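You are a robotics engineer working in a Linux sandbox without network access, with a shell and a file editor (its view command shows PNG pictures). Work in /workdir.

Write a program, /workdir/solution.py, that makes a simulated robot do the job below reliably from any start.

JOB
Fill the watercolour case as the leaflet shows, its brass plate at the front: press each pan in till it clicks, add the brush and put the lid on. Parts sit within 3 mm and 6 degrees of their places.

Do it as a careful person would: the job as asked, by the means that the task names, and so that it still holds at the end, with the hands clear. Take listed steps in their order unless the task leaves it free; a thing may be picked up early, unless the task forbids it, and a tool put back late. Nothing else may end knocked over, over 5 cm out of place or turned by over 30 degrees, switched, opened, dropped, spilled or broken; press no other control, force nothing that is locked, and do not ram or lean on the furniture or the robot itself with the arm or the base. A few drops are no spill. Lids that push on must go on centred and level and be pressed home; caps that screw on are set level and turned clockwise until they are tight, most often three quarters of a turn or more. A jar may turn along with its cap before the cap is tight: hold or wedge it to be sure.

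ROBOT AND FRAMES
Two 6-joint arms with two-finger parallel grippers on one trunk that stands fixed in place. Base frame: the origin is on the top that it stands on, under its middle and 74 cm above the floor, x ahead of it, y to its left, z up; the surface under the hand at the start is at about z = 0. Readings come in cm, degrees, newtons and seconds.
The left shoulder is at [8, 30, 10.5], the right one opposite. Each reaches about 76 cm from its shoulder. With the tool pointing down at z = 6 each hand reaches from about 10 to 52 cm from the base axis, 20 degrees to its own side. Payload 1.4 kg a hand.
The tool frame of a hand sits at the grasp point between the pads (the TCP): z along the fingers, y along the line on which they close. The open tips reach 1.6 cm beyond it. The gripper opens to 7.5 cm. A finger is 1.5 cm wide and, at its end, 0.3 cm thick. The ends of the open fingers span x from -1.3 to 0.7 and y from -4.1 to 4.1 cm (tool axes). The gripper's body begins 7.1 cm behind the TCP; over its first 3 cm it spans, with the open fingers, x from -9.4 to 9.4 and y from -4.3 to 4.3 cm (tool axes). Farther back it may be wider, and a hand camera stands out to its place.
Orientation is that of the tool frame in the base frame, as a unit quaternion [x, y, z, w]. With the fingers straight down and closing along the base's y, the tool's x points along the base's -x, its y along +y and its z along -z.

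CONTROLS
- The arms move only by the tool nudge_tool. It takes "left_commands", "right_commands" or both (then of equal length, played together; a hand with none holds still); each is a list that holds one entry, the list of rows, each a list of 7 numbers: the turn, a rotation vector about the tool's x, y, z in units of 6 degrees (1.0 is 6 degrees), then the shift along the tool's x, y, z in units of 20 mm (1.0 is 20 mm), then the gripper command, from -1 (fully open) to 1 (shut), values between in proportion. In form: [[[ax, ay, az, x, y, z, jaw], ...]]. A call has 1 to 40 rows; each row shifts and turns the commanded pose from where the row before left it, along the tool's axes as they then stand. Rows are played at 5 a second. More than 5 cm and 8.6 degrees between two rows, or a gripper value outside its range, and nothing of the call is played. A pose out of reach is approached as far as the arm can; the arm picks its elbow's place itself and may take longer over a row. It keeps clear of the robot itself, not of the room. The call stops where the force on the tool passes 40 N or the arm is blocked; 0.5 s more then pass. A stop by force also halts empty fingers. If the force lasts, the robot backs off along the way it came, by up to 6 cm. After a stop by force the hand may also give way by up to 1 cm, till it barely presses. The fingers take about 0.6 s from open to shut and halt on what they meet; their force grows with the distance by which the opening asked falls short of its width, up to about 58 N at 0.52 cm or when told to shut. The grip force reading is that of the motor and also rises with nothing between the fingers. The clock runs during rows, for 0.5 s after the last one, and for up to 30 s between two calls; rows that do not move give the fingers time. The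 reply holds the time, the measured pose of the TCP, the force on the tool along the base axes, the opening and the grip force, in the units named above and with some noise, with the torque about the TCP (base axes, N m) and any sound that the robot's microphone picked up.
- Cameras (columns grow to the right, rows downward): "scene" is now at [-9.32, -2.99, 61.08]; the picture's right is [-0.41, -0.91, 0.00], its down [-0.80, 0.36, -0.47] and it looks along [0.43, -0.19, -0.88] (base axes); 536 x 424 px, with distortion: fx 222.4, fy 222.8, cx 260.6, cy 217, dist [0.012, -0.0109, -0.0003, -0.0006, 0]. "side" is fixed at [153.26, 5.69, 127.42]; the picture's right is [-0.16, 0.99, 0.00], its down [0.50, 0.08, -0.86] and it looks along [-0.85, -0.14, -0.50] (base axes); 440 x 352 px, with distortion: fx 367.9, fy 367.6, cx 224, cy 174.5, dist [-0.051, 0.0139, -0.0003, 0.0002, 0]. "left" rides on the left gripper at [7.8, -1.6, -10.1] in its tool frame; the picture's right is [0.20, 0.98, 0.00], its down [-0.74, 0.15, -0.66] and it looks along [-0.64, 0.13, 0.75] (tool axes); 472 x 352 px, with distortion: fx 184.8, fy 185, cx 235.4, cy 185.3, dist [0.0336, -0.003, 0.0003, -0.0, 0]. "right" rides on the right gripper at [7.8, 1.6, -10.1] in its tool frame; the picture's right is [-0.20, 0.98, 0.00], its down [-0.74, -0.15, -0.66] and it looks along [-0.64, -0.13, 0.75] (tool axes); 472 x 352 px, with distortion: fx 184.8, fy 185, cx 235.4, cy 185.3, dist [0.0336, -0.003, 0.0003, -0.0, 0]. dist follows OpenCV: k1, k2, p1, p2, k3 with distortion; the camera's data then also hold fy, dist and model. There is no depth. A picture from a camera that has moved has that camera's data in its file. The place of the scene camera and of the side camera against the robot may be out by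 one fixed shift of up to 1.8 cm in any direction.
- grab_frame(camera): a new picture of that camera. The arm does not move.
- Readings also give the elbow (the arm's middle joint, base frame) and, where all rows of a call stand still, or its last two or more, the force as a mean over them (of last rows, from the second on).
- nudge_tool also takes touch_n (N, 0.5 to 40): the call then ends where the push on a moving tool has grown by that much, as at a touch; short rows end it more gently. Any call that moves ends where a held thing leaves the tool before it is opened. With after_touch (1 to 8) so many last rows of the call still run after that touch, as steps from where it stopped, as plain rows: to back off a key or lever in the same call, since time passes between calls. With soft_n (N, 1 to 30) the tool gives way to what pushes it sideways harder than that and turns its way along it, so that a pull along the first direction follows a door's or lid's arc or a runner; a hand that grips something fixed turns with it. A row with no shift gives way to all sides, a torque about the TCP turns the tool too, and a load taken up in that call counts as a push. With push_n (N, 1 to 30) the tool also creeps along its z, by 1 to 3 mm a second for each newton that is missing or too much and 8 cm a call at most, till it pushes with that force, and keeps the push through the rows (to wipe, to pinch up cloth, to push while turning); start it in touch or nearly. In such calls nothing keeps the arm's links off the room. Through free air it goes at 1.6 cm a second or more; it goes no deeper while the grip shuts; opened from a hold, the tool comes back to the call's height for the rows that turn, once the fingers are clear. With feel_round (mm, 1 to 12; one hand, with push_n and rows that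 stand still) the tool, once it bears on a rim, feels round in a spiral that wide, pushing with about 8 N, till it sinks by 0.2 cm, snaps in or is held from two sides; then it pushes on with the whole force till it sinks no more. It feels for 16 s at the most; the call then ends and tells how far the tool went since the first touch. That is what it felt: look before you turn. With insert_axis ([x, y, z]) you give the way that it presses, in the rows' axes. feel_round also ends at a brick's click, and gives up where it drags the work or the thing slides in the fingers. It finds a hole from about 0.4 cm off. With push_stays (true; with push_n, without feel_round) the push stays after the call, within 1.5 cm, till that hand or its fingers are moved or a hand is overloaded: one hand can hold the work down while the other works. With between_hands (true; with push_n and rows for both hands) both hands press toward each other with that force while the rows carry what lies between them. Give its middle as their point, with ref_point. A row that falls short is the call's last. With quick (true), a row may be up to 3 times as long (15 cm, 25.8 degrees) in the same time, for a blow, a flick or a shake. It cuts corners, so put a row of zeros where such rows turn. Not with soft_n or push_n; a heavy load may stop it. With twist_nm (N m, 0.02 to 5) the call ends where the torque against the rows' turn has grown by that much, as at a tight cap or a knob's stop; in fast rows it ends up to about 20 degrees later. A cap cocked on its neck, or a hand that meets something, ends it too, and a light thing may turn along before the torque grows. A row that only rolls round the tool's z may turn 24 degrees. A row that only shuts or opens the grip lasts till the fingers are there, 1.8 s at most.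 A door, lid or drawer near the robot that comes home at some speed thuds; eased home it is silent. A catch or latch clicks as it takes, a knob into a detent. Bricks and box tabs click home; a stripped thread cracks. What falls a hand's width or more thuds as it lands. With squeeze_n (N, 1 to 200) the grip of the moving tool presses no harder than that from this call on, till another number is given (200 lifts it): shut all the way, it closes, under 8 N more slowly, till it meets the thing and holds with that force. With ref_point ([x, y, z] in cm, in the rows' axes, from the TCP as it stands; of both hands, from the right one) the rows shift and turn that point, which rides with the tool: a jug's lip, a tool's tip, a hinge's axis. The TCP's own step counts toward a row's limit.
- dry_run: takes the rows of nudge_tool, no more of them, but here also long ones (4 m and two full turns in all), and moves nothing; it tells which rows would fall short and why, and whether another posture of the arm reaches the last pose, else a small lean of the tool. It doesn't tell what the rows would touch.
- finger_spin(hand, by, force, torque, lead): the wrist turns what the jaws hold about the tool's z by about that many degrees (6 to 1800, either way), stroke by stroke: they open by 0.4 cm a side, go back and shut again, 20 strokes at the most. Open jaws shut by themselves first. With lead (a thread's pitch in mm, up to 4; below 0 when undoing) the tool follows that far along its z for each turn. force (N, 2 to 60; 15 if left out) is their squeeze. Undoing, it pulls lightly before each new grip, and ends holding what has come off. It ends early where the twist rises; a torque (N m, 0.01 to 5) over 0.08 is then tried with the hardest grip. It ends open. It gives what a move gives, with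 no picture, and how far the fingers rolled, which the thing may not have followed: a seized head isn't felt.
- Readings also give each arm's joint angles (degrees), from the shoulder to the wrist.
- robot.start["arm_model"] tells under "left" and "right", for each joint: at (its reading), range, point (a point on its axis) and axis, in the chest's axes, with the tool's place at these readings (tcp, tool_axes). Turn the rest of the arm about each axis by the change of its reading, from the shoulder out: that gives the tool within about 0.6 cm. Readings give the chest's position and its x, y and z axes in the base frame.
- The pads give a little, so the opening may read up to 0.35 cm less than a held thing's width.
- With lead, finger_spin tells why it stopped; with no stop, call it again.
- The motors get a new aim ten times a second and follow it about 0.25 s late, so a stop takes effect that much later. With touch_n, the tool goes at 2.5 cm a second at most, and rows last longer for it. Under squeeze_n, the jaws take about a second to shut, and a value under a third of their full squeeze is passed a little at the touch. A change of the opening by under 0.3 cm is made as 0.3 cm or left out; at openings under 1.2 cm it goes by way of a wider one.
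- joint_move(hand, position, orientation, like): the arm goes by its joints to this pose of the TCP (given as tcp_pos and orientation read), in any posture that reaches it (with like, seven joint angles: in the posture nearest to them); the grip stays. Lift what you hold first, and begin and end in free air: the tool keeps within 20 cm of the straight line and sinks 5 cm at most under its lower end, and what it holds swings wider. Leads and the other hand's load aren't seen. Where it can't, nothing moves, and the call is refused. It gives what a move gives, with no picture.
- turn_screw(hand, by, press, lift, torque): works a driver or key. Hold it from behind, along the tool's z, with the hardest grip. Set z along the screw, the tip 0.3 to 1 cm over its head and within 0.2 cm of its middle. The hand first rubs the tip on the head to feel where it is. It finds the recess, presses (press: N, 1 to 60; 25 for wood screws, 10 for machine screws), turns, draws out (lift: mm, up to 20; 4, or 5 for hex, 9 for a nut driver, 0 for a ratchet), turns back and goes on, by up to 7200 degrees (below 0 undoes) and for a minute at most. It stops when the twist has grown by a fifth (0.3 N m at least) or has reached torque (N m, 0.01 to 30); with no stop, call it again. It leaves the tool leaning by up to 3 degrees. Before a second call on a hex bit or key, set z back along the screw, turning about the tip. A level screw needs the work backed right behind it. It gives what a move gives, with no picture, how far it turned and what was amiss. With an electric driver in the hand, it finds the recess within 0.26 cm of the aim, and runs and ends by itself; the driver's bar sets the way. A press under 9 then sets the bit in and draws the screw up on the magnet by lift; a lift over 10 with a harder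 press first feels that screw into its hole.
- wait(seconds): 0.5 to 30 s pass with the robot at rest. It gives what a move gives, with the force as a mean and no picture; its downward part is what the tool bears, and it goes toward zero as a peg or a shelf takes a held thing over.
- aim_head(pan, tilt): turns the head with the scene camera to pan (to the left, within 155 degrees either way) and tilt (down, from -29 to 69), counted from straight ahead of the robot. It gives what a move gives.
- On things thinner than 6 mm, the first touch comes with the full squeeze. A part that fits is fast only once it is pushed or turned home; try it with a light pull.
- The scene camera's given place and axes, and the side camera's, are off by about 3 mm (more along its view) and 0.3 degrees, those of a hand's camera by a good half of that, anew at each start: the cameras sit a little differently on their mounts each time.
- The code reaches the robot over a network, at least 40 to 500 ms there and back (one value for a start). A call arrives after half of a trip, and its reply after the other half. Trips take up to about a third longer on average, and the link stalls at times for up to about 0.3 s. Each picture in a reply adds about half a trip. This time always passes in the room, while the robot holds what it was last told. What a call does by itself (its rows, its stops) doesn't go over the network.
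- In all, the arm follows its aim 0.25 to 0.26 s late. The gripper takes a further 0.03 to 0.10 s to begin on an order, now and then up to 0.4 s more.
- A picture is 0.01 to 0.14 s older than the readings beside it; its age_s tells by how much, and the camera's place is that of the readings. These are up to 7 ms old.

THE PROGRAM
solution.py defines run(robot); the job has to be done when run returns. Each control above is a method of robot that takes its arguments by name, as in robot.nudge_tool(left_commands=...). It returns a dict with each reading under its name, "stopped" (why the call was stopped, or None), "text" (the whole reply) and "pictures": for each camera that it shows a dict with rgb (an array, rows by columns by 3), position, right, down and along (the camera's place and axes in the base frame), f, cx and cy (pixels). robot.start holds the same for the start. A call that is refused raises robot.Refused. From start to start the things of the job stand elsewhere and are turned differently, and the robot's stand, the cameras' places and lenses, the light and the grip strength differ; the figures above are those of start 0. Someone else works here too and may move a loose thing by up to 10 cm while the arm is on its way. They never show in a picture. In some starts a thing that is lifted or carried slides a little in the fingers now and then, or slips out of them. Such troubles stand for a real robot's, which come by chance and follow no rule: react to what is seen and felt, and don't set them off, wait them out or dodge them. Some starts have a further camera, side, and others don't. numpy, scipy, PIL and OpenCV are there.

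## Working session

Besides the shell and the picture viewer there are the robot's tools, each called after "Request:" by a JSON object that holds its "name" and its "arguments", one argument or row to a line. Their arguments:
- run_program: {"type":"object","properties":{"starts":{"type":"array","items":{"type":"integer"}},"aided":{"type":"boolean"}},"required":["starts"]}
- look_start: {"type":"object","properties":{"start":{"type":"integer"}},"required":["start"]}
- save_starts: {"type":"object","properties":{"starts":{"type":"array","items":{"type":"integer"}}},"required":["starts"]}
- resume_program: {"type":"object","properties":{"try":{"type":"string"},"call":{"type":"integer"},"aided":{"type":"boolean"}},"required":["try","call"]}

Start 0 reads:
time_s: 0.0
left_tcp_pos: [39.6, 29.51, 11.2]
left_orientation: [-0.001, 1.0, -0.004, -0.009]
left_contact_force: [0.4, -0.2, -0.9]
left_moment: [-0.01, -0.02, -0.01]
left_finger_gap: 7.5
left_finger_force: 0.1
left_joint angles: [0.5, 25.2, 0.0, 76.9, 79.0, 89.5, 0.6]
left_elbow: [19.21, 29.91, 34.41]
right_tcp_pos: [39.69, -29.57, 11.89]
right_orientation: [0.0, 1.0, 0.004, -0.017]
right_contact_force: [0.3, -0.7, 0.7]
right_moment: [0.0, -0.02, -0.02]
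right_finger_gap: 7.5
right_finger_force: 0.0
right_joint angles: [0.4, 26.4, 0.0, 73.7, 81.8, 89.6, 0.4]
right_elbow: [19.7, -29.91, 34.2]
chest position: [0.01, 0.01, 10.49]
chest axes: [[1.0, 0.0, 0.0], [0.0, 1.0, 0.0], [0.0, 0.0, 1.0]]
head pan, tilt: [-24.1, 61.7]
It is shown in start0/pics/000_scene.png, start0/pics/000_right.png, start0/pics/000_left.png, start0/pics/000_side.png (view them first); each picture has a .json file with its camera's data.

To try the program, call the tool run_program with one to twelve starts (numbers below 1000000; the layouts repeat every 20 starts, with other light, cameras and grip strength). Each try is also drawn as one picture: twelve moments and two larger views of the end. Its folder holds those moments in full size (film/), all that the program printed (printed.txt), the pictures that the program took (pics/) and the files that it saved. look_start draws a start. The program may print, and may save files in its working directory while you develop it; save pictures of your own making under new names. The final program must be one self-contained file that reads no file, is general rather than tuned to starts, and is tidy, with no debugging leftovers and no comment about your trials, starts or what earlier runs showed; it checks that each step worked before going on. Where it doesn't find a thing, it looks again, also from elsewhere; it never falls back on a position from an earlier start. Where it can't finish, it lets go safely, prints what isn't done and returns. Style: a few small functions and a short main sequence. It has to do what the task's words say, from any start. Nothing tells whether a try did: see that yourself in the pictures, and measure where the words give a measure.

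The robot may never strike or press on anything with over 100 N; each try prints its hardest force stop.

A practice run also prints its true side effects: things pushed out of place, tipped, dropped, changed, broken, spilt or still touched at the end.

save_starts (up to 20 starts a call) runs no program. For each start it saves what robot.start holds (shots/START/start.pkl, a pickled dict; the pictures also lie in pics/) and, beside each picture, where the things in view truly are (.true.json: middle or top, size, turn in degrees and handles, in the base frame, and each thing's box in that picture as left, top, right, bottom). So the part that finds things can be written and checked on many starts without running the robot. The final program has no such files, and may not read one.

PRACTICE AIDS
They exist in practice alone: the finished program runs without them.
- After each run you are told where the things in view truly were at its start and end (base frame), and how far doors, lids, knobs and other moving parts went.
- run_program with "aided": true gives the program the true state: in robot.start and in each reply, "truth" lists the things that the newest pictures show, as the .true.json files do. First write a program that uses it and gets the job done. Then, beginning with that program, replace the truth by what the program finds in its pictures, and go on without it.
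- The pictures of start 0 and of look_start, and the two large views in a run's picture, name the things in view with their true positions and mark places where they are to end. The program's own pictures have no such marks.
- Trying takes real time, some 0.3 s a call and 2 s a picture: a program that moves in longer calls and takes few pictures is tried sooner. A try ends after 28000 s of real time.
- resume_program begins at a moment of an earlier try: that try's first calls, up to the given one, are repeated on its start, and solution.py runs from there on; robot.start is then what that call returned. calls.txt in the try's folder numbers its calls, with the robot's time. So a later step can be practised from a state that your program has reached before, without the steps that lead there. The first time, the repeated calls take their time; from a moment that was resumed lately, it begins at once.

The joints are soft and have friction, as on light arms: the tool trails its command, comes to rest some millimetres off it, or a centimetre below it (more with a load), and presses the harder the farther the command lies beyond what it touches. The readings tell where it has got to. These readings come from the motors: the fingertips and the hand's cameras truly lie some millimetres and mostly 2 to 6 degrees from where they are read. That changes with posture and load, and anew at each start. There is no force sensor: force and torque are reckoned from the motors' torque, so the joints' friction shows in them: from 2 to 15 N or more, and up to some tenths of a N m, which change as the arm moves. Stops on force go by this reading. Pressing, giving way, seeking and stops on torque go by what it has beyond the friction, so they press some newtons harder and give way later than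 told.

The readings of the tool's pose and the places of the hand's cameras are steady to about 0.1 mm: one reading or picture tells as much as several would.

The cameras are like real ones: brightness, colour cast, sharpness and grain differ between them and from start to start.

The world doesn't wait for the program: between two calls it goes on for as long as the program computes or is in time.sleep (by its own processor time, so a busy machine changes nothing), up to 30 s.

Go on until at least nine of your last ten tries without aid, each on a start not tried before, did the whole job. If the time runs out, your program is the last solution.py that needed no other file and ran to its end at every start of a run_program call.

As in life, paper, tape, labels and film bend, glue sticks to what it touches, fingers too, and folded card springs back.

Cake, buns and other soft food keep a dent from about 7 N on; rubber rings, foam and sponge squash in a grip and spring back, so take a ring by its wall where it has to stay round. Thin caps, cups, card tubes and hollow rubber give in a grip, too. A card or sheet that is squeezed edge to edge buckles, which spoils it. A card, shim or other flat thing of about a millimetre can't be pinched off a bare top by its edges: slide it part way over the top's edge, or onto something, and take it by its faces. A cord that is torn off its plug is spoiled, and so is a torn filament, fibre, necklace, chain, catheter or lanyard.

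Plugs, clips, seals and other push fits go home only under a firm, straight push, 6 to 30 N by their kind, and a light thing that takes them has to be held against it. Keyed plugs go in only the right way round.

```bash
cd /workdir; ls -laR . | head -50; for f in start0/pics/*.json; do echo $f; cat $f; echo; done; nproc; python3 -V; pip list 2>/dev/null | head -50
```

```text
.:
total 16
drwxr-xr-x  4 agent agent 4096 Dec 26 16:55 .
drwxr-xr-x 22 root  root  4096 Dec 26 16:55 ..
drwxr-xr-x  2 agent agent 4096 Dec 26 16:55 pics
drwxr-xr-x  3 agent agent 4096 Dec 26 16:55 start0

./pics:
total 8
drwxr-xr-x 2 agent agent 4096 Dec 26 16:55 .
drwxr-xr-x 4 agent agent 4096 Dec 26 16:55 ..

./start0:
total 12
drwxr-xr-x 3 agent agent 4096 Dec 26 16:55 .
drwxr-xr-x 4 agent agent 4096 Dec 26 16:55 ..
drwxr-xr-x 2 agent agent 4096 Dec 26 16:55 pics

./start0/pics:
total 1080
drwxr-xr-x 2 agent agent   4096 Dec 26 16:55 .
drwxr-xr-x 3 agent agent   4096 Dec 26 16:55 ..
-rw-r--r-- 1 agent agent    270 Jan  1  1970 000_left.json
-rw-r--r-- 1 agent agent 216162 Jan  1  1970 000_left.png
-rw-r--r-- 1 agent agent    273 Jan  1  1970 000_right.json
-rw-r--r-- 1 agent agent 246964 Jan  1  1970 000_right.png
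-rw-r--r-- 1 agent agent    274 Jan  1  1970 000_scene.json
-rw-r--r-- 1 agent agent 352786 Jan  1  1970 000_scene.png
-rw-r--r-- 1 agent agent    271 Jan  1  1970 000_side.json
-rw-r--r-- 1 agent agent 254114 Jan  1  1970 000_side.png
start0/pics/000_left.json
{"position": [31.92, 28.01, 21.47], "right": [-0.2028, 0.9792, -0.0053], "down": [0.7503, 0.1589, 0.6417], "along": [0.6292, 0.1262, -0.767], "f": 184.8, "cx": 235.4, "cy": 185.3, "fy": 185.0, "dist": [0.0336, -0.003, 0.0003, -0.0, 0], "model": "radial", "age_s": 0.036}
start0/pics/000_right.json
{"position": [32.24, -28.11, 22.28], "right": [0.2035, 0.9791, -0.0005], "down": [0.7607, -0.1578, 0.6296], "along": [0.6164, -0.1285, -0.7769], "f": 184.8, "cx": 235.4, "cy": 185.3, "fy": 185.0, "dist": [0.0336, -0.003, 0.0003, -0.0, 0], "model": "radial", "age_s": 0.042}
start0/pics/000_scene.json
{"position": [-9.32, -2.99, 61.08], "right": [-0.4077, -0.9131, 0.0], "down": [-0.8038, 0.3588, -0.4745], "along": [0.4332, -0.1934, -0.8803], "f": 222.4, "cx": 260.6, "cy": 217.0, "fy": 222.8, "dist": [0.012, -0.0109, -0.0003, -0.0006, 0], "model": "radial", "age_s": 0.04}
start0/pics/000_side.json
{"position": [153.26, 5.69, 127.42], "right": [-0.1611, 0.9869, 0.0], "down": [0.4965, 0.081, -0.8643], "along": [-0.853, -0.1392, -0.503], "f": 367.9, "cx": 224.0, "cy": 174.5, "fy": 367.6, "dist": [-0.051, 0.0139, -0.0003, 0.0002, 0], "model": "radial", "age_s": 0.088}
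2
Python 3.13.15
```

View /workdir/start0/pics/000_scene.png

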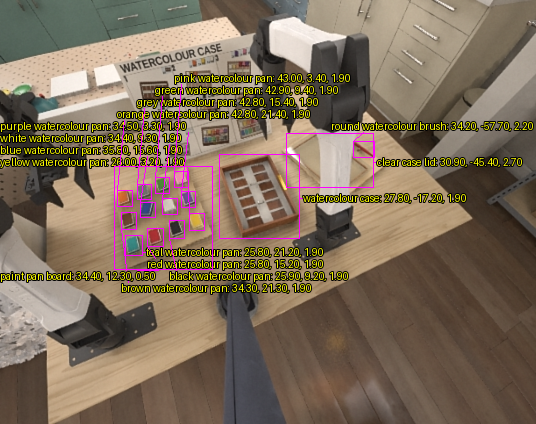

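View /workdir/start0/pics/000_right.png

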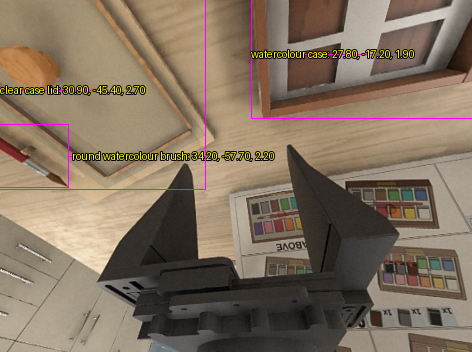

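View /workdir/start0/pics/000_left.png

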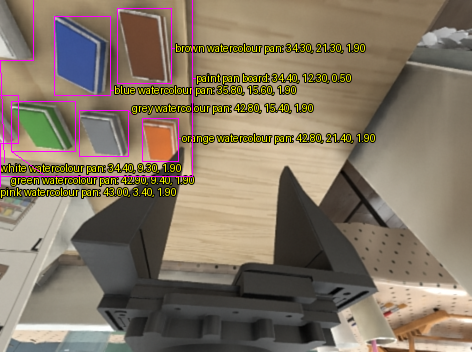

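View /workdir/start0/pics/000_side.png

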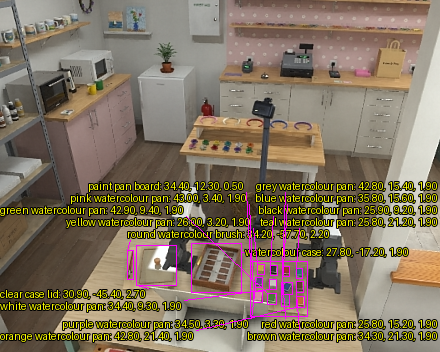

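Request:
{"name": "save_starts", "arguments": {
  "starts": [0,1,2,3,4,5,6,7,8,9,10,11,12,13,14,15,16,17,18,19]
}}

```text
shots/0: start.pkl, pics/000_scene.true.json, pics/000_right.true.json, pics/000_left.true.json, pics/000_side.true.json
shots/1: start.pkl, pics/000_scene.true.json, pics/000_right.true.json, pics/000_left.true.json, pics/000_side.true.json
shots/2: start.pkl, pics/000_scene.true.json, pics/000_right.true.json, pics/000_left.true.json, pics/000_side.true.json
shots/3: start.pkl, pics/000_scene.true.json, pics/000_right.true.json, pics/000_left.true.json, pics/000_side.true.json
shots/4: start.pkl, pics/000_scene.true.json, pics/000_right.true.json, pics/000_left.true.json, pics/000_side.true.json
shots/5: start.pkl, pics/000_scene.true.json, pics/000_right.true.json, pics/000_left.true.json, pics/000_side.true.json
shots/6: start.pkl, pics/000_scene.true.json, pics/000_right.true.json, pics/000_left.true.json, pics/000_side.true.json
shots/7: start.pkl, pics/000_scene.true.json, pics/000_right.true.json, pics/000_left.true.json, pics/000_side.true.json
shots/8: start.pkl, pics/000_scene.true.json, pics/000_right.true.json, pics/000_left.true.json, pics/000_side.true.json
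shots/9: start.pkl, pics/000_scene.true.json, pics/000_right.true.json, pics/000_left.true.json, pics/000_side.true.json
shots/10: start.pkl, pics/000_scene.true.json, pics/000_right.true.json, pics/000_left.true.json, pics/000_side.true.json
shots/11: start.pkl, pics/000_scene.true.json, pics/000_right.true.json, pics/000_left.true.json, pics/000_side.true.json
shots/12: start.pkl, pics/000_scene.true.json, pics/000_right.true.json, pics/000_left.true.json, pics/000_side.true.json
shots/13: start.pkl, pics/000_scene.true.json, pics/000_right.true.json, pics/000_left.true.json, pics/000_side.true.json
shots/14: start.pkl, pics/000_scene.true.json, pics/000_right.true.json, pics/000_left.true.json, pics/000_side.true.json
shots/15: start.pkl, pics/000_scene.true.json, pics/000_right.true.json, pics/000_left.true.json, pics/000_side.true.json
shots/16: start.pkl, pics/000_scene.true.json, pics/000_right.true.json, pics/000_left.true.json, pics/000_side.true.json
shots/17: start.pkl, pics/000_scene.true.json, pics/000_right.true.json, pics/000_left.true.json, pics/000_side.true.json
shots/18: start.pkl, pics/000_scene.true.json, pics/000_right.true.json, pics/000_left.true.json, pics/000_side.true.json
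shots/19: start.pkl, pics/000_scene.true.json, pics/000_right.true.json, pics/000_left.true.json, pics/000_side.true.json
```

```bash
cd /workdir; ls shots/0 shots/0/pics; cat shots/0/pics/000_scene.true.json; python3 -c "
import pickle
d=pickle.load(open('shots/0/start.pkl','rb'))
for k,v in d.items():
    if k=='pictures':
        for c,p in v.items(): print(c,{a:(b if a!='rgb' else b.shape) for a,b in p.items()})
    else: print(k,':',v)
"; python3 -c "import cv2,scipy,numpy,PIL;print(cv2.__version__,scipy.__version__,numpy.__version__,PIL.__version__)"; python3 -c "import matplotlib"; python3 -c "import mujoco"; free -g
```

```text
shots/0:
pics
start.pkl

shots/0/pics:
000_left.json
000_left.png
000_left.true.json
000_right.json
000_right.png
000_right.true.json
000_scene.json
000_scene.png
000_scene.true.json
000_side.json
000_side.png
000_side.true.json
{"time_s": 0.0, "things": [{"name": "watercolour case", "centre": [27.8, -17.2, 1.9], "size": [25.0, 17.8, 3.8], "yaw": -4.0, "tilt": 0, "foot_top_z": [0.0, 3.8], "box": [219, 154, 299, 238]}, {"name": "round watercolour brush", "centre": [34.2, -57.7, 2.2], "size": [1.1, 1.1, 19.0], "yaw": -75.0, "tilt": 90, "foot_top_z": [1.6, 2.9], "box": [353, 141, 374, 157]}, {"name": "clear case lid", "centre": [30.9, -45.4, 2.7], "size": [25.0, 17.6, 3.6], "yaw": 15.0, "tilt": 0, "foot_top_z": [0.9, 4.5], "box": [286, 133, 373, 187]}, {"name": "teal watercolour pan", "centre": [25.8, 21.2, 1.9], "size": [3.0, 4.4, 1.9], "yaw": -89.0, "tilt": 0, "foot_top_z": [0.9, 2.8], "box": [125, 235, 142, 255]}, {"name": "red watercolour pan", "centre": [25.8, 15.2, 1.9], "size": [3.0, 4.4, 1.9], "yaw": -89.0, "tilt": 0, "foot_top_z": [0.9, 2.8], "box": [147, 228, 163, 246]}, {"name": "black watercolour pan", "centre": [25.9, 9.2, 1.9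], "size": [3.0, 4.4, 1.9], "yaw": -89.0, "tilt": 0, "foot_top_z": [0.9, 2.8], "box": [169, 220, 184, 238]}, {"name": "yellow watercolour pan", "centre": [26.0, 3.2, 1.9], "size": [3.0, 4.4, 1.9], "yaw": -89.0, "tilt": 0, "foot_top_z": [0.9, 2.8], "box": [189, 213, 204, 230]}, {"name": "brown watercolour pan", "centre": [34.3, 21.3, 1.9], "size": [3.0, 4.4, 1.9], "yaw": -89.0, "tilt": 0, "foot_top_z": [0.9, 2.8], "box": [121, 212, 136, 229]}, {"name": "blue watercolour pan", "centre": [35.8, 15.6, 1.9], "size": [3.0, 4.4, 1.9], "yaw": -112.0, "tilt": 0, "foot_top_z": [0.9, 2.8], "box": [140, 202, 155, 217]}, {"name": "white watercolour pan", "centre": [34.4, 9.3, 1.9], "size": [3.0, 4.4, 1.9], "yaw": -89.0, "tilt": 0, "foot_top_z": [0.9, 2.8], "box": [162, 198, 177, 214]}, {"name": "purple watercolour pan", "centre": [34.5, 3.3, 1.9], "size": [3.0, 4.4, 1.9], "yaw": -89.0, "tilt": 0, "foot_top_z": [0.9, 2.8], "box": [181, 191, 195, 207]}, {"name": "orange watercolour pan", "centre": [42.8, 21.4, 1.9], "size": [3.0, 4.4, 1.9], "yaw": -89.0, "tilt": 0, "foot_top_z": [0.9, 2.8], "box": [117, 190, 132, 206]}, {"name": "grey watercolour pan", "centre": [42.8, 15.4, 1.9], "size": [3.0, 4.4, 1.9], "yaw": -89.0, "tilt": 0, "foot_top_z": [0.9, 2.8], "box": [137, 184, 151, 199]}, {"name": "green watercolour pan", "centre": [42.9, 9.4, 1.9], "size": [3.0, 4.4, 1.9], "yaw": -89.0, "tilt": 0, "foot_top_z": [0.9, 2.8], "box": [155, 177, 169, 193]}, {"name": "pink watercolour pan", "centre": [43.0, 3.4, 1.9], "size": [3.0, 4.4, 1.9], "yaw": -89.0, "tilt": 0, "foot_top_z": [0.9, 2.8], "box": [174, 171, 188, 187]}, {"name": "paint pan board", "centre": [34.4, 12.3, 0.5], "size": [24.0, 28.0, 0.9], "yaw": -89.0, "tilt": 0, "foot_top_z": [0.0, 0.9], "box": [114, 166, 212, 269]}]}stopped :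 None
text : time_s: 0.0
left_tcp_pos: [39.6, 29.51, 11.2]
left_orientation: [-0.001, 1.0, -0.004, -0.009]
left_contact_force: [0.4, -0.2, -0.9]
left_moment: [-0.01, -0.02, -0.01]
left_finger_gap: 7.5
left_finger_force: 0.1
left_joint angles: [0.5, 25.2, 0.0, 76.9, 79.0, 89.5, 0.6]
left_elbow: [19.21, 29.91, 34.41]
right_tcp_pos: [39.69, -29.57, 11.89]
right_orientation: [0.0, 1.0, 0.004, -0.017]
right_contact_force: [0.3, -0.7, 0.7]
right_moment: [0.0, -0.02, -0.02]
right_finger_gap: 7.5
right_finger_force: 0.0
right_joint angles: [0.4, 26.4, 0.0, 73.7, 81.8, 89.6, 0.4]
right_elbow: [19.7, -29.91, 34.2]
chest position: [0.01, 0.01, 10.49]
chest axes: [[1.0, 0.0, 0.0], [0.0, 1.0, 0.0], [0.0, 0.0, 1.0]]
head pan, tilt: [-24.1, 61.7]
time_s : 0.0
left_tcp_pos : [39.6, 29.51, 11.2]
left_orientation : [-0.001, 1.0, -0.004, -0.009]
left_contact_force : [0.4, -0.2, -0.9]
left_moment : [-0.01, -0.02, -0.01]
left_finger_gap : 7.5
left_finger_force : 0.1
left_joint angles : [0.5, 25.2, 0.0, 76.9, 79.0, 89.5, 0.6]
left_elbow : [19.21, 29.91, 34.41]
right_tcp_pos : [39.69, -29.57, 11.89]
right_orientation : [0.0, 1.0, 0.004, -0.017]
right_contact_force : [0.3, -0.7, 0.7]
right_moment : [0.0, -0.02, -0.02]
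right_finger_gap : 7.5
right_finger_force : 0.0
right_joint angles : [0.4, 26.4, 0.0, 73.7, 81.8, 89.6, 0.4]
right_elbow : [19.7, -29.91, 34.2]
chest position : [0.01, 0.01, 10.49]
chest axes : [[1.0, 0.0, 0.0], [0.0, 1.0, 0.0], [0.0, 0.0, 1.0]]
head pan, tilt : [-24.1, 61.7]
scene {'position': array([-9.32, -2.99, 61.08]), 'right': array([-0.4077, -0.9131,  0.    ]), 'down': array([-0.8038,  0.3588, -0.4745]), 'along': array([ 0.4332, -0.1934, -0.8803]), 'f': 222.4, 'cx': 260.6, 'cy': 217.0, 'fy': 222.8, 'dist': array([ 0.012 , -0.0109, -0.0003, -0.0006,  0.    ]), 'model': 'radial', 'age_s': 0.04, 'rgb': (424, 536, 3)}
right {'position': array([ 32.24, -28.11,  22.28]), 'right': array([ 2.035e-01,  9.791e-01, -5.000e-04]), 'down': array([ 0.7607, -0.1578,  0.6296]), 'along': array([ 0.6164, -0.1285, -0.7769]), 'f': 184.8, 'cx': 235.4, 'cy': 185.3, 'fy': 185.0, 'dist': array([ 0.0336, -0.003 ,  0.0003, -0.    ,  0.    ]), 'model': 'radial', 'age_s': 0.042, 'rgb': (352, 472, 3)}
left {'position': array([31.92, 28.01, 21.47]), 'right': array([-0.2028,  0.9792, -0.0053]), 'down': array([0.7503, 0.1589, 0.6417]), 'along': array([ 0.6292,  0.1262, -0.767 ]), 'f': 184.8, 'cx': 235.4, 'cy': 185.3, 'fy': 185.0, 'dist': array([ 0.0336, -0.003 ,  0.0003, -0.    ,  0.    ]), 'model': 'radial', 'age_s': 0.036, 'rgb': (352, 472, 3)}
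side {'position': array([153.26,   5.69, 127.42]), 'right': array([-0.1611,  0.9869,  0.    ]), 'down': array([ 0.4965,  0.081 , -0.8643]), 'along': array([-0.853 , -0.1392, -0.503 ]), 'f': 367.9, 'cx': 224.0, 'cy': 174.5, 'fy': 367.6, 'dist': array([-0.051 ,  0.0139, -0.0003,  0.0002,  0.    ]), 'model': 'radial', 'age_s': 0.088, 'rgb': (352, 440, 3)}
arm_model : {'left': {'at': [0.51, 25.21, 0.0, 76.85, 78.96, 89.48, 0.6], 'range': [[-148.0, 173.0], [-88.0, 118.0], [0.0, 0.0], [2.0, 175.0], [-88.0, 88.0], [2.0, 178.0], [-118.0, 118.0]], 'point': [[6.0, 30.0, -4.09], [8.0, 29.98, 0.0], [8.0, 29.98, 0.0], [19.24, 29.88, 23.89], [44.45, 29.65, 24.64], [48.27, 29.62, 17.17], [44.26, 29.63, 13.71]], 'axis': [[0.0, 0.0, -1.0], [0.0089, 1.0, 0.0], [0.0, 0.0, 0.0], [0.0089, 1.0, 0.0], [0.0089, 1.0, 0.0], [0.9998, -0.0089, -0.0178], [0.0179, 0.0088, 0.9998]], 'slides': [False, False, False, False, False, False, False], 'tcp': [39.63, 29.5, 0.69], 'tool_axes': [[-0.9998, -0.0014, 0.0179], [-0.0016, 1.0, -0.0088], [-0.0179, -0.0088, -0.9998]]}, 'right': {'at': [0.44, 26.4, 0.0, 73.71, 81.84, 89.58, 0.39], 'range': [[-148.0, 173.0], [-88.0, 118.0], [0.0, 0.0], [2.0, 175.0], [-88.0, 88.0], [2.0, 178.0], [-118.0, 118.0]], 'point': [[6.0, -30.0, -4.09], [8.0, -29.98, 0.0], [8.0, -29.98, 0.0], [19.74, -29.89, 23.65], [44.91, -29.7, 25.26], [48.6, -29.67, 17.73], [44.54, -29.68, 14.33]], 'axis': [[0.0, 0.0, 1.0], [-0.0076, 1.0, 0.0], [0.0, 0.0, 0.0], [-0.0076, 1.0, 0.0], [-0.0076, 1.0, 0.0], [-0.9994, -0.0076, 0.0341], [-0.0342, 0.0071, -0.9994]], 'slides': [False, False, False, False, False, False, False], 'tcp': [39.69, -29.59, 1.39], 'tool_axes': [[-0.9994, -0.0009, 0.0342], [-0.0006, 1.0, 0.0071], [-0.0342, 0.0071, -0.9994]]}}
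4.12.0 1.16.1 2.3.5 12.3.0
               total        used        free      shared  buff/cache   available
Mem:               3           0           3           0           0           3
Swap:              0           0           0Traceback (most recent call last):
  File "<string>", line 1, in <module>
    import matplotlib
ModuleNotFoundError: No module named 'matplotlib'
```

```bash
cd /workdir; mkdir -p dev view; cat > dev/mont.py <<'E'
import cv2,numpy as np
def mont(ims,cols,out=None):
    h=max(i.shape[0] for i in ims);w=max(i.shape[1] for i in ims)
    rows=(len(ims)+cols-1)//cols
    M=np.zeros((rows*h,cols*w,3),np.uint8)
    for k,i in enumerate(ims):
        M[k//cols*h:k//cols*h+i.shape[0],k%cols*w:k%cols*w+i.shape[1]]=i
    if out: cv2.imwrite(out,M)
    return M
E
python3 -c "
import sys;sys.path.insert(0,'dev')
from mont import *
import json,pickle
for s in range(20):
    t={}
    for c in ['scene','left','right','side']:
        try:
            for x in json.load(open(f'shots/{s}/pics/000_{c}.true.json'))['things']: t[x['name']]=x
        except Exception as e: pass
    d=pickle.load(open(f'shots/{s}/start.pkl','rb'))
    print(s,list(d['pictures'])[3:],d['head pan, tilt'],d['pictures']['scene']['position'],d['pictures']['scene']['f'],d['pictures']['left']['f'],d['left_tcp_pos'], d['chest position'])
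    for n,x in t.items():
        if not n.endswith('pan'): print('    ',n,x['centre'],x['size'],x['yaw'],x['foot_top_z'])
    print('    ',[n.split()[0] for n in t if n.endswith('pan')], {tuple(x['size']) for n,x in t.items() if n.endswith('pan')})
for k in range(0,20,4):
    mont([cv2.resize(cv2.imread(f'shots/{s}/pics/000_scene.png'),None,fx=1.6,fy=1.6,interpolation=cv2.INTER_CUBIC) for s in range(k,k+4)],2,f'view/sc{k}.png')
"
```

```text
0 ['side'] [-24.1, 61.7] [-9.32 -2.99 61.08] 222.4 184.8 [39.6, 29.51, 11.2] [0.01, 0.01, 10.49]
     watercolour case [27.8, -17.2, 1.9] [25.0, 17.8, 3.8] -4.0 [0.0, 3.8]
     round watercolour brush [34.2, -57.7, 2.2] [1.1, 1.1, 19.0] -75.0 [1.6, 2.9]
     clear case lid [30.9, -45.4, 2.7] [25.0, 17.6, 3.6] 15.0 [0.9, 4.5]
     paint pan board [34.4, 12.3, 0.5] [24.0, 28.0, 0.9] -89.0 [0.0, 0.9]
     ['teal', 'red', 'black', 'yellow', 'brown', 'blue', 'white', 'purple', 'orange', 'grey', 'green', 'pink'] {(3.0, 4.4, 1.9)}
1 ['side'] [-32.4, 51.6] [-8.69 -4.64 62.48] 233.0 184.8 [38.77, 22.11, 12.48] [0.02, -0.0, 10.5]
     watercolour case [26.1, -25.3, 1.9] [25.0, 17.8, 3.8] 168.0 [0.0, 3.8]
     round watercolour brush [25.0, -68.2, 2.2] [1.1, 1.1, 19.0] -96.0 [1.6, 2.9]
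     clear case lid [26.2, -55.6, 2.7] [25.0, 17.6, 3.6] -6.0 [0.9, 4.5]
     watercolour case leaflet [56.5, -24.9, 13.3] [42.0, 19.3, 26.5] -89.0 [0.0, 26.5]
     ['teal', 'red', 'black', 'yellow', 'brown', 'blue', 'white', 'purple', 'orange', 'grey', 'green', 'pink'] {(3.0, 4.4, 1.9)}
2 ['side'] [-15.0, 55.7] [-8.13 -2.12 61.89] 266.2 184.8 [39.76, 29.53, 11.16] [-0.0, 0.01, 10.52]
     watercolour case [35.0, -15.5, 1.9] [25.0, 17.8, 3.8] -92.0 [0.0, 3.8]
     round watercolour brush [32.1, -54.5, 2.2] [1.1, 1.1, 19.0] -97.0 [1.6, 2.9]
     clear case lid [33.8, -41.9, 2.7] [25.0, 17.6, 3.6] -7.0 [0.9, 4.5]
     paint pan board [33.7, 15.5, 0.5] [24.0, 28.0, 0.9] -88.0 [0.0, 0.9]
     ['teal', 'red', 'black', 'yellow', 'brown', 'blue', 'white', 'purple', 'orange', 'grey', 'green', 'pink'] {(3.0, 4.4, 1.9)}
3 ['side'] [-18.6, 61.2] [-8.99 -2.36 61.14] 256.5 184.8 [39.63, 29.52, 11.25] [0.0, -0.01, 10.5]
     watercolour case [36.3, -19.5, 1.9] [25.0, 17.8, 3.8] -99.0 [0.0, 3.8]
     round watercolour brush [33.4, -60.5, 2.2] [1.1, 1.1, 19.0] -82.0 [1.6, 2.9]
     clear case lid [31.8, -48.0, 2.7] [25.0, 17.6, 3.6] 8.0 [0.9, 4.5]
     watercolour case leaflet [61.6, -20.8, 13.3] [42.0, 19.3, 26.5] -88.0 [0.0, 26.5]
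     ['teal', 'red', 'black', 'yellow', 'brown', 'blue', 'white', 'purple', 'orange', 'grey', 'green', 'pink'] {(3.0, 4.4, 1.9)}
4 ['side'] [-19.9, 56.8] [-8.48 -2.73 61.73] 269.4 184.8 [39.33, 29.54, 11.45] [0.01, -0.0, 10.51]
     watercolour case [28.8, -16.5, 1.9] [25.0, 17.8, 3.8] -87.0 [0.0, 3.8]
     round watercolour brush [32.8, -57.2, 2.2] [1.1, 1.1, 19.0] -87.0 [1.6, 2.9]
     clear case lid [32.1, -44.6, 2.7] [25.0, 17.6, 3.6] 3.0 [0.9, 4.5]
     paint pan board [33.6, 12.0, 0.5] [24.0, 28.0, 0.9] -85.0 [0.0, 0.9]
     ['teal', 'red', 'black', 'yellow', 'brown', 'blue', 'white', 'purple', 'orange', 'grey', 'green', 'pink'] {(3.0, 4.4, 1.9)}
5 ['side'] [-15.7, 52.1] [-7.72 -2.32 62.41] 219.9 184.8 [39.61, 29.51, 11.27] [-0.01, 0.01, 10.5]
     watercolour case [29.6, -19.4, 1.9] [25.0, 17.8, 3.8] 169.0 [0.0, 3.8]
     round watercolour brush [28.1, -61.5, 2.2] [1.1, 1.1, 19.0] -95.0 [1.6, 2.9]
     clear case lid [29.2, -48.9, 2.7] [25.0, 17.6, 3.6] -5.0 [0.9, 4.5]
     watercolour case leaflet [57.1, -20.3, 13.3] [42.0, 19.3, 26.5] -90.0 [0.0, 26.5]
     ['teal', 'red', 'black', 'yellow', 'brown', 'blue', 'white', 'purple', 'orange', 'grey', 'green', 'pink'] {(3.0, 4.4, 1.9)}
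6 ['side'] [-23.5, 49.3] [-7.81 -3.57 62.84] 240.0 184.8 [39.58, 29.56, 11.28] [-0.02, 0.0, 10.5]
     watercolour case [30.0, -18.3, 1.9] [25.0, 17.8, 3.8] -90.0 [0.0, 3.8]
     round watercolour brush [25.5, -56.0, 2.2] [1.1, 1.1, 19.0] -95.0 [1.6, 2.9]
     clear case lid [26.7, -43.4, 2.7] [25.0, 17.6, 3.6] -5.0 [0.9, 4.5]
     watercolour case leaflet [56.9, -15.6, 13.3] [42.0, 19.3, 26.5] -90.0 [0.0, 26.5]
     ['teal', 'red', 'black', 'yellow', 'brown', 'blue', 'white', 'purple', 'orange', 'grey', 'green', 'pink'] {(3.0, 4.4, 1.9)}
7 ['side'] [-17.6, 55.9] [-8.26 -2.45 61.85] 244.1 184.8 [39.25, 29.5, 11.51] [0.0, -0.01, 10.5]
     watercolour case [30.3, -16.6, 1.9] [25.0, 17.8, 3.8] -93.0 [0.0, 3.8]
     round watercolour brush [32.7, -57.8, 2.2] [1.1, 1.1, 19.0] -77.0 [1.6, 2.9]
     clear case lid [29.9, -45.4, 2.7] [25.0, 17.6, 3.6] 13.0 [0.9, 4.5]
     paint pan board [34.2, 12.7, 0.5] [24.0, 28.0, 0.9] -85.0 [0.0, 0.9]
     ['teal', 'red', 'black', 'yellow', 'brown', 'blue', 'white', 'purple', 'orange', 'grey', 'green', 'pink'] {(3.0, 4.4, 1.9)}
8 ['side'] [-21.8, 53.3] [-8.15 -3.14 62.24] 258.0 184.8 [38.77, 22.08, 12.76] [-0.0, -0.02, 10.52]
     watercolour case [32.6, -23.0, 1.9] [25.0, 17.8, 3.8] -90.0 [0.0, 3.8]
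     round watercolour brush [33.6, -66.1, 2.2] [1.1, 1.1, 19.0] -85.0 [1.6, 2.9]
     clear case lid [32.4, -53.5, 2.7] [25.0, 17.6, 3.6] 5.0 [0.9, 4.5]
     watercolour case leaflet [60.5, -28.1, 13.3] [42.0, 19.3, 26.5] -91.0 [0.0, 26.5]
     ['teal', 'red', 'black', 'yellow', 'brown', 'blue', 'white', 'purple', 'orange', 'grey', 'green', 'pink'] {(3.0, 4.4, 1.9)}
9 ['side'] [-24.8, 67.2] [-10.1   -2.72  60.42] 239.3 184.8 [39.8, 29.52, 11.3] [-0.01, 0.02, 10.51]
     watercolour case [29.1, -19.9, 1.9] [25.0, 17.8, 3.8] -98.0 [0.0, 3.8]
     round watercolour brush [23.2, -59.6, 2.2] [1.1, 1.1, 19.0] -102.0 [1.6, 2.9]
     clear case lid [25.1, -48.6, 2.7] [25.0, 17.6, 3.6] -10.0 [0.9, 4.5]
     watercolour case leaflet [55.9, -19.4, 13.3] [42.0, 19.3, 26.5] -90.0 [0.0, 26.5]
     ['teal', 'red', 'black', 'yellow', 'brown', 'blue', 'white', 'purple', 'orange', 'grey', 'green', 'pink'] {(3.0, 4.4, 1.9)}
10 ['side'] [-11.6, 60.7] [-8.69 -1.5  61.2 ] 223.5 184.8 [39.72, 29.56, 11.29] [0.01, 0.01, 10.52]
     watercolour case [31.8, -16.6, 1.9] [25.0, 17.8, 3.8] -94.0 [0.0, 3.8]
     round watercolour brush [30.8, -55.2, 2.2] [1.1, 1.1, 19.0] -91.0 [1.6, 2.9]
     clear case lid [30.9, -42.5, 2.7] [25.0, 17.6, 3.6] -1.0 [0.9, 4.5]
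     paint pan board [34.6, 15.1, 0.5] [24.0, 28.0, 0.9] -89.0 [0.0, 0.9]
     ['teal', 'red', 'black', 'yellow', 'brown', 'blue', 'white', 'purple', 'orange', 'grey', 'green', 'pink'] {(3.0, 4.4, 1.9)}
11 ['side'] [-19.9, 62.7] [-9.26 -2.45 60.95] 218.9 184.8 [39.69, 29.46, 11.26] [0.01, 0.01, 10.49]
     watercolour case [30.4, -13.5, 1.9] [25.0, 17.8, 3.8] -163.0 [0.0, 3.8]
     round watercolour brush [26.5, -53.9, 2.2] [1.1, 1.1, 19.0] -112.0 [1.6, 2.9]
     clear case lid [31.2, -42.2, 2.7] [25.0, 17.6, 3.6] -22.0 [0.9, 4.5]
     paint pan board [35.5, 13.5, 0.5] [24.0, 28.0, 0.9] -90.0 [0.0, 0.9]
     ['teal', 'red', 'black', 'yellow', 'brown', 'blue', 'white', 'purple', 'orange', 'grey', 'green', 'pink'] {(3.0, 4.4, 1.9)}
12 ['side'] [-24.4, 56.3] [-8.65 -3.33 61.8 ] 245.8 184.8 [38.83, 22.05, 11.76] [-0.01, -0.01, 10.52]
     watercolour case [28.8, -27.9, 1.9] [25.0, 17.8, 3.8] 10.0 [0.0, 3.8]
     round watercolour brush [35.3, -67.1, 2.2] [1.1, 1.1, 19.0] -83.0 [1.6, 2.9]
     clear case lid [33.7, -54.6, 2.7] [25.0, 17.6, 3.6] 7.0 [0.9, 4.5]
     watercolour case leaflet [61.7, -23.5, 13.3] [42.0, 19.3, 26.5] -88.0 [0.0, 26.5]
     ['teal', 'red', 'black', 'yellow', 'brown', 'blue', 'white', 'purple', 'orange', 'grey', 'green', 'pink'] {(3.0, 4.4, 1.9)}
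13 ['side'] [-13.8, 56.0] [-8.13 -1.94 61.84] 232.4 184.8 [39.58, 29.51, 11.23] [0.01, -0.01, 10.5]
     watercolour case [27.5, -20.3, 1.9] [25.0, 17.8, 3.8] -164.0 [0.0, 3.8]
     round watercolour brush [33.9, -57.1, 2.2] [1.1, 1.1, 19.0] -90.0 [1.6, 2.9]
     clear case lid [33.8, -44.4, 2.7] [25.0, 17.6, 3.6] 0.0 [0.9, 4.5]
     watercolour case leaflet [59.6, -25.8, 13.3] [42.0, 19.3, 26.5] -91.0 [0.0, 26.5]
     ['teal', 'red', 'black', 'yellow', 'brown', 'blue', 'white', 'purple', 'orange', 'grey', 'green', 'pink'] {(3.0, 4.4, 1.9)}
14 ['side'] [-30.0, 60.2] [-9.48 -3.76 61.27] 248.5 184.8 [38.76, 22.12, 12.91] [-0.0, -0.0, 10.49]
     watercolour case [25.7, -26.0, 1.9] [25.0, 17.8, 3.8] -96.0 [0.0, 3.8]
     round watercolour brush [19.3, -64.0, 2.2] [1.1, 1.1, 19.0] -94.0 [1.6, 2.9]
     clear case lid [20.2, -51.3, 2.7] [25.0, 17.6, 3.6] -4.0 [0.9, 4.5]
     watercolour case leaflet [51.4, -23.4, 13.3] [42.0, 19.3, 26.5] -88.0 [0.0, 26.5]
     ['teal', 'red', 'black', 'yellow', 'brown', 'blue', 'white', 'purple', 'orange', 'grey', 'green', 'pink'] {(3.0, 4.4, 1.9)}
15 ['side'] [-27.2, 61.0] [-9.4  -3.38 61.16] 234.5 184.8 [39.79, 29.48, 11.25] [-0.01, 0.0, 10.49]
     watercolour case [30.0, -19.2, 1.9] [25.0, 17.8, 3.8] -158.0 [0.0, 3.8]
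     round watercolour brush [29.8, -58.9, 2.2] [1.1, 1.1, 19.0] -105.0 [1.6, 2.9]
     clear case lid [33.0, -46.6, 2.7] [25.0, 17.6, 3.6] -15.0 [0.9, 4.5]
     watercolour case leaflet [60.7, -17.5, 13.3] [42.0, 19.3, 26.5] -91.0 [0.0, 26.5]
     ['teal', 'red', 'black', 'yellow', 'brown', 'blue', 'white', 'purple', 'orange', 'grey', 'green', 'pink'] {(3.0, 4.4, 1.9)}
16 ['side'] [-27.6, 67.6] [-10.31  -2.99  60.37] 265.6 184.8 [39.57, 29.59, 11.24] [0.0, -0.01, 10.52]
     watercolour case [22.9, -20.1, 1.9] [25.0, 17.8, 3.8] -98.0 [0.0, 3.8]
     round watercolour brush [18.3, -61.3, 2.2] [1.1, 1.1, 19.0] -108.0 [1.6, 2.9]
     clear case lid [22.1, -49.2, 2.7] [25.0, 17.6, 3.6] -18.0 [0.9, 4.5]
     watercolour case leaflet [50.7, -20.0, 13.3] [42.0, 19.3, 26.5] -90.0 [0.0, 26.5]
     ['teal', 'red', 'black', 'yellow', 'brown', 'blue', 'white', 'purple', 'orange', 'grey', 'green', 'pink'] {(3.0, 4.4, 1.9)}
17 ['side'] [-28.0, 51.3] [-8.32 -4.09 62.53] 269.2 184.8 [38.73, 22.11, 12.61] [-0.0, -0.02, 10.5]
     watercolour case [29.4, -26.9, 1.9] [25.0, 17.8, 3.8] 178.0 [0.0, 3.8]
     round watercolour brush [31.0, -62.7, 2.2] [1.1, 1.1, 19.0] -101.0 [1.6, 2.9]
     clear case lid [33.5, -50.3, 2.7] [25.0, 17.6, 3.6] -11.0 [0.9, 4.5]
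     paint pan board [34.2, 4.1, 0.5] [24.0, 28.0, 0.9] -90.0 [0.0, 0.9]
     ['teal', 'red', 'black', 'yellow', 'brown', 'blue', 'white', 'purple', 'orange', 'grey', 'green', 'pink'] {(3.0, 4.4, 1.9)}
18 ['side'] [-5.7, 53.9] [-7.66 -0.83 62.14] 238.9 184.8 [39.66, 29.48, 11.65] [0.0, 0.0, 10.51]
     watercolour case [29.1, -9.7, 1.9] [25.0, 17.8, 3.8] -91.0 [0.0, 3.8]
     round watercolour brush [34.0, -48.2, 2.2] [1.1, 1.1, 19.0] -84.0 [1.6, 2.9]
     clear case lid [32.7, -35.6, 2.7] [25.0, 17.6, 3.6] 6.0 [0.9, 4.5]
     paint pan board [33.3, 20.3, 0.5] [24.0, 28.0, 0.9] -88.0 [0.0, 0.9]
     ['teal', 'red', 'black', 'yellow', 'brown', 'blue', 'white', 'purple', 'orange', 'grey', 'green', 'pink'] {(3.0, 4.4, 1.9)}
19 ['side'] [-14.9, 54.7] [-8.   -2.13 62.02] 253.1 184.8 [39.6, 29.51, 11.34] [0.01, 0.01, 10.5]
     watercolour case [33.4, -20.2, 1.9] [25.0, 17.8, 3.8] -79.0 [0.0, 3.8]
     round watercolour brush [29.2, -58.9, 2.2] [1.1, 1.1, 19.0] -94.0 [1.6, 2.9]
     clear case lid [30.1, -46.3, 2.7] [25.0, 17.6, 3.6] -4.0 [0.9, 4.5]
     paint pan board [33.4, 11.1, 0.5] [24.0, 28.0, 0.9] -83.0 [0.0, 0.9]
     ['teal', 'red', 'black', 'yellow', 'brown', 'blue', 'white', 'purple', 'orange', 'grey', 'green', 'pink'] {(3.0, 4.4, 1.9)}
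```

View /workdir/view/sc0.png

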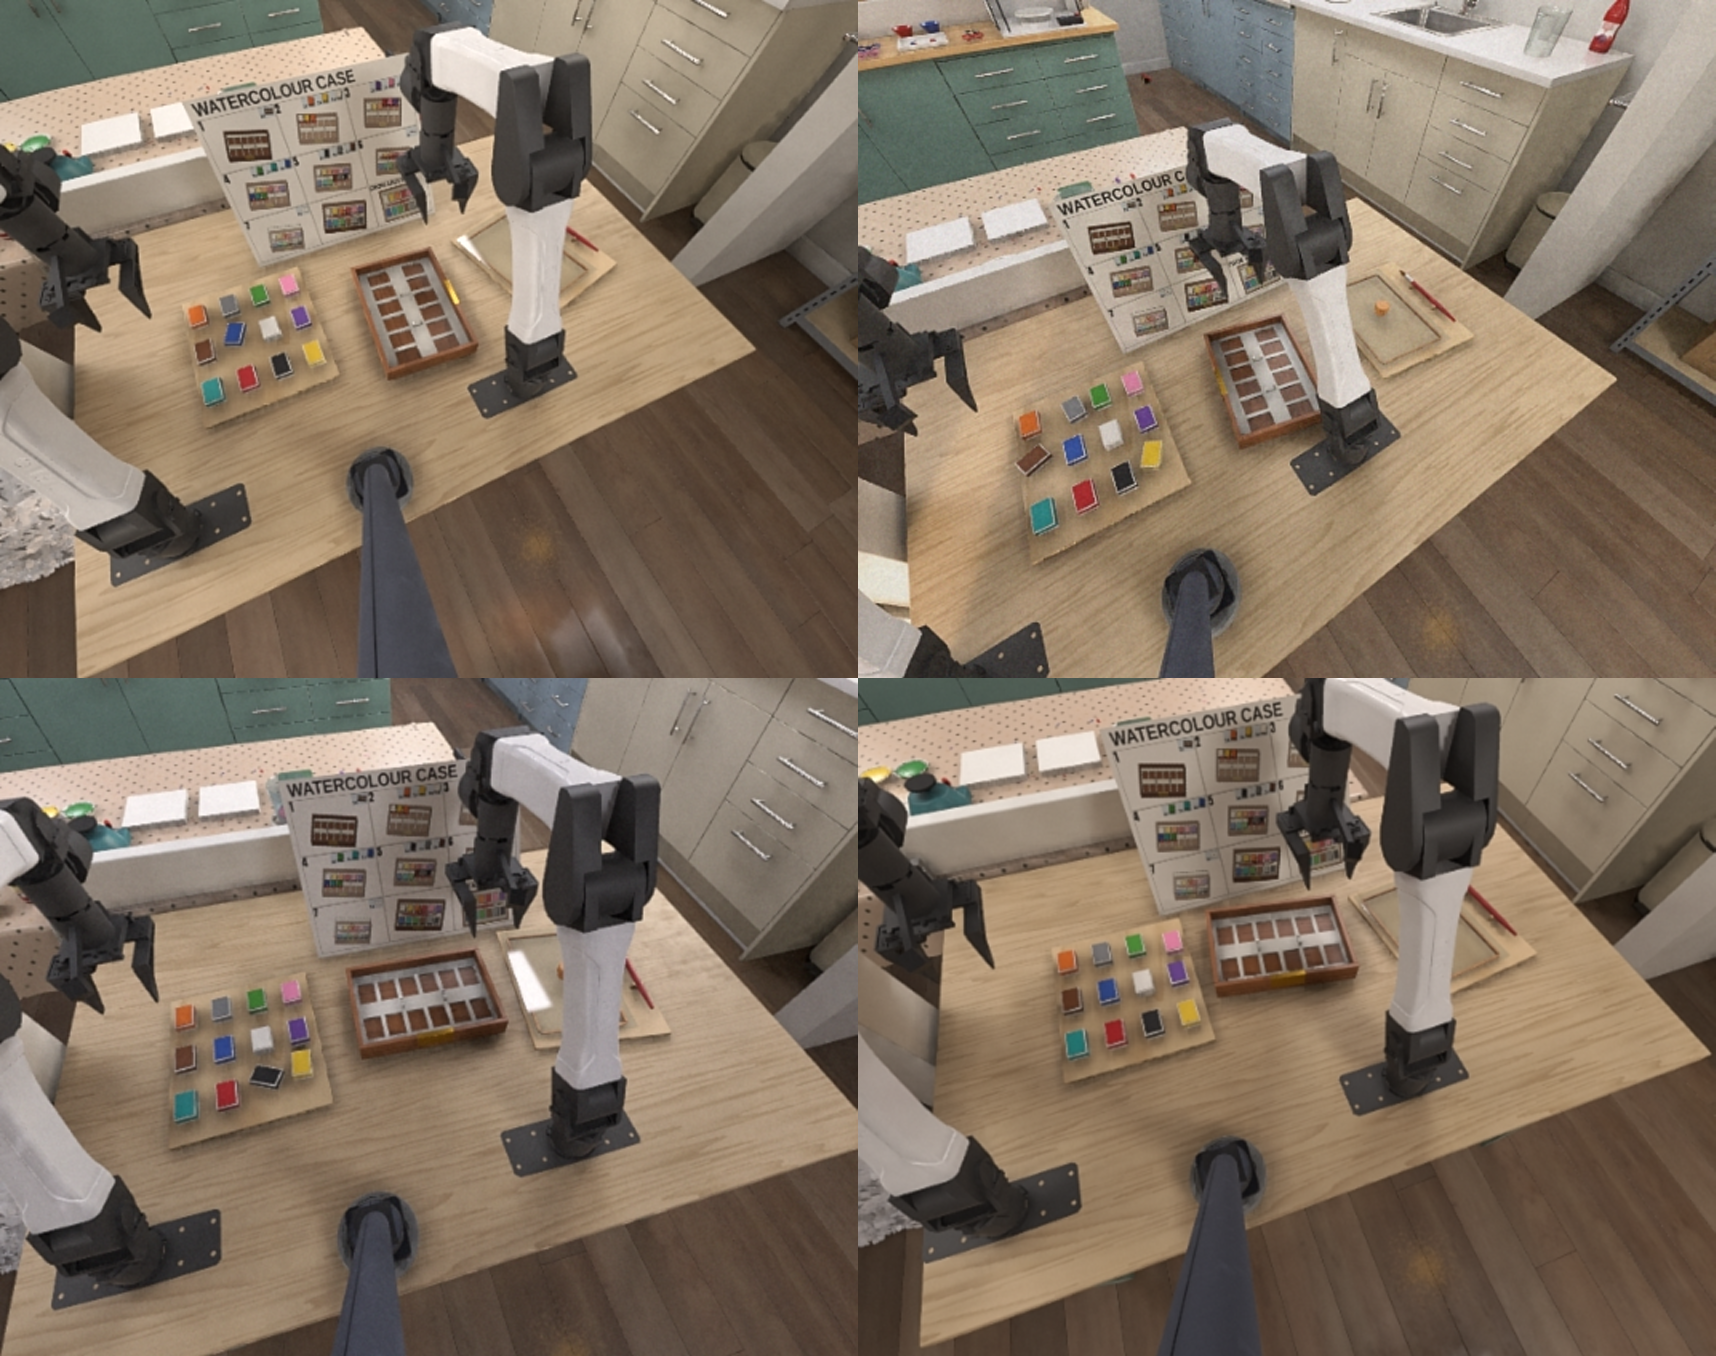

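```bash
cd /workdir; python3 -c "
import sys;sys.path.insert(0,'dev')
from mont import *
mont([cv2.imread(f'shots/{s}/pics/000_scene.png')[:330,30:480] for s in range(4,20)],4,f'view/a.png')
mont([cv2.imread(f'shots/{s}/pics/000_right.png')[::-1,::-1] for s in range(0,12)],4,f'view/b.png')
"
```

```text
(no output)
```

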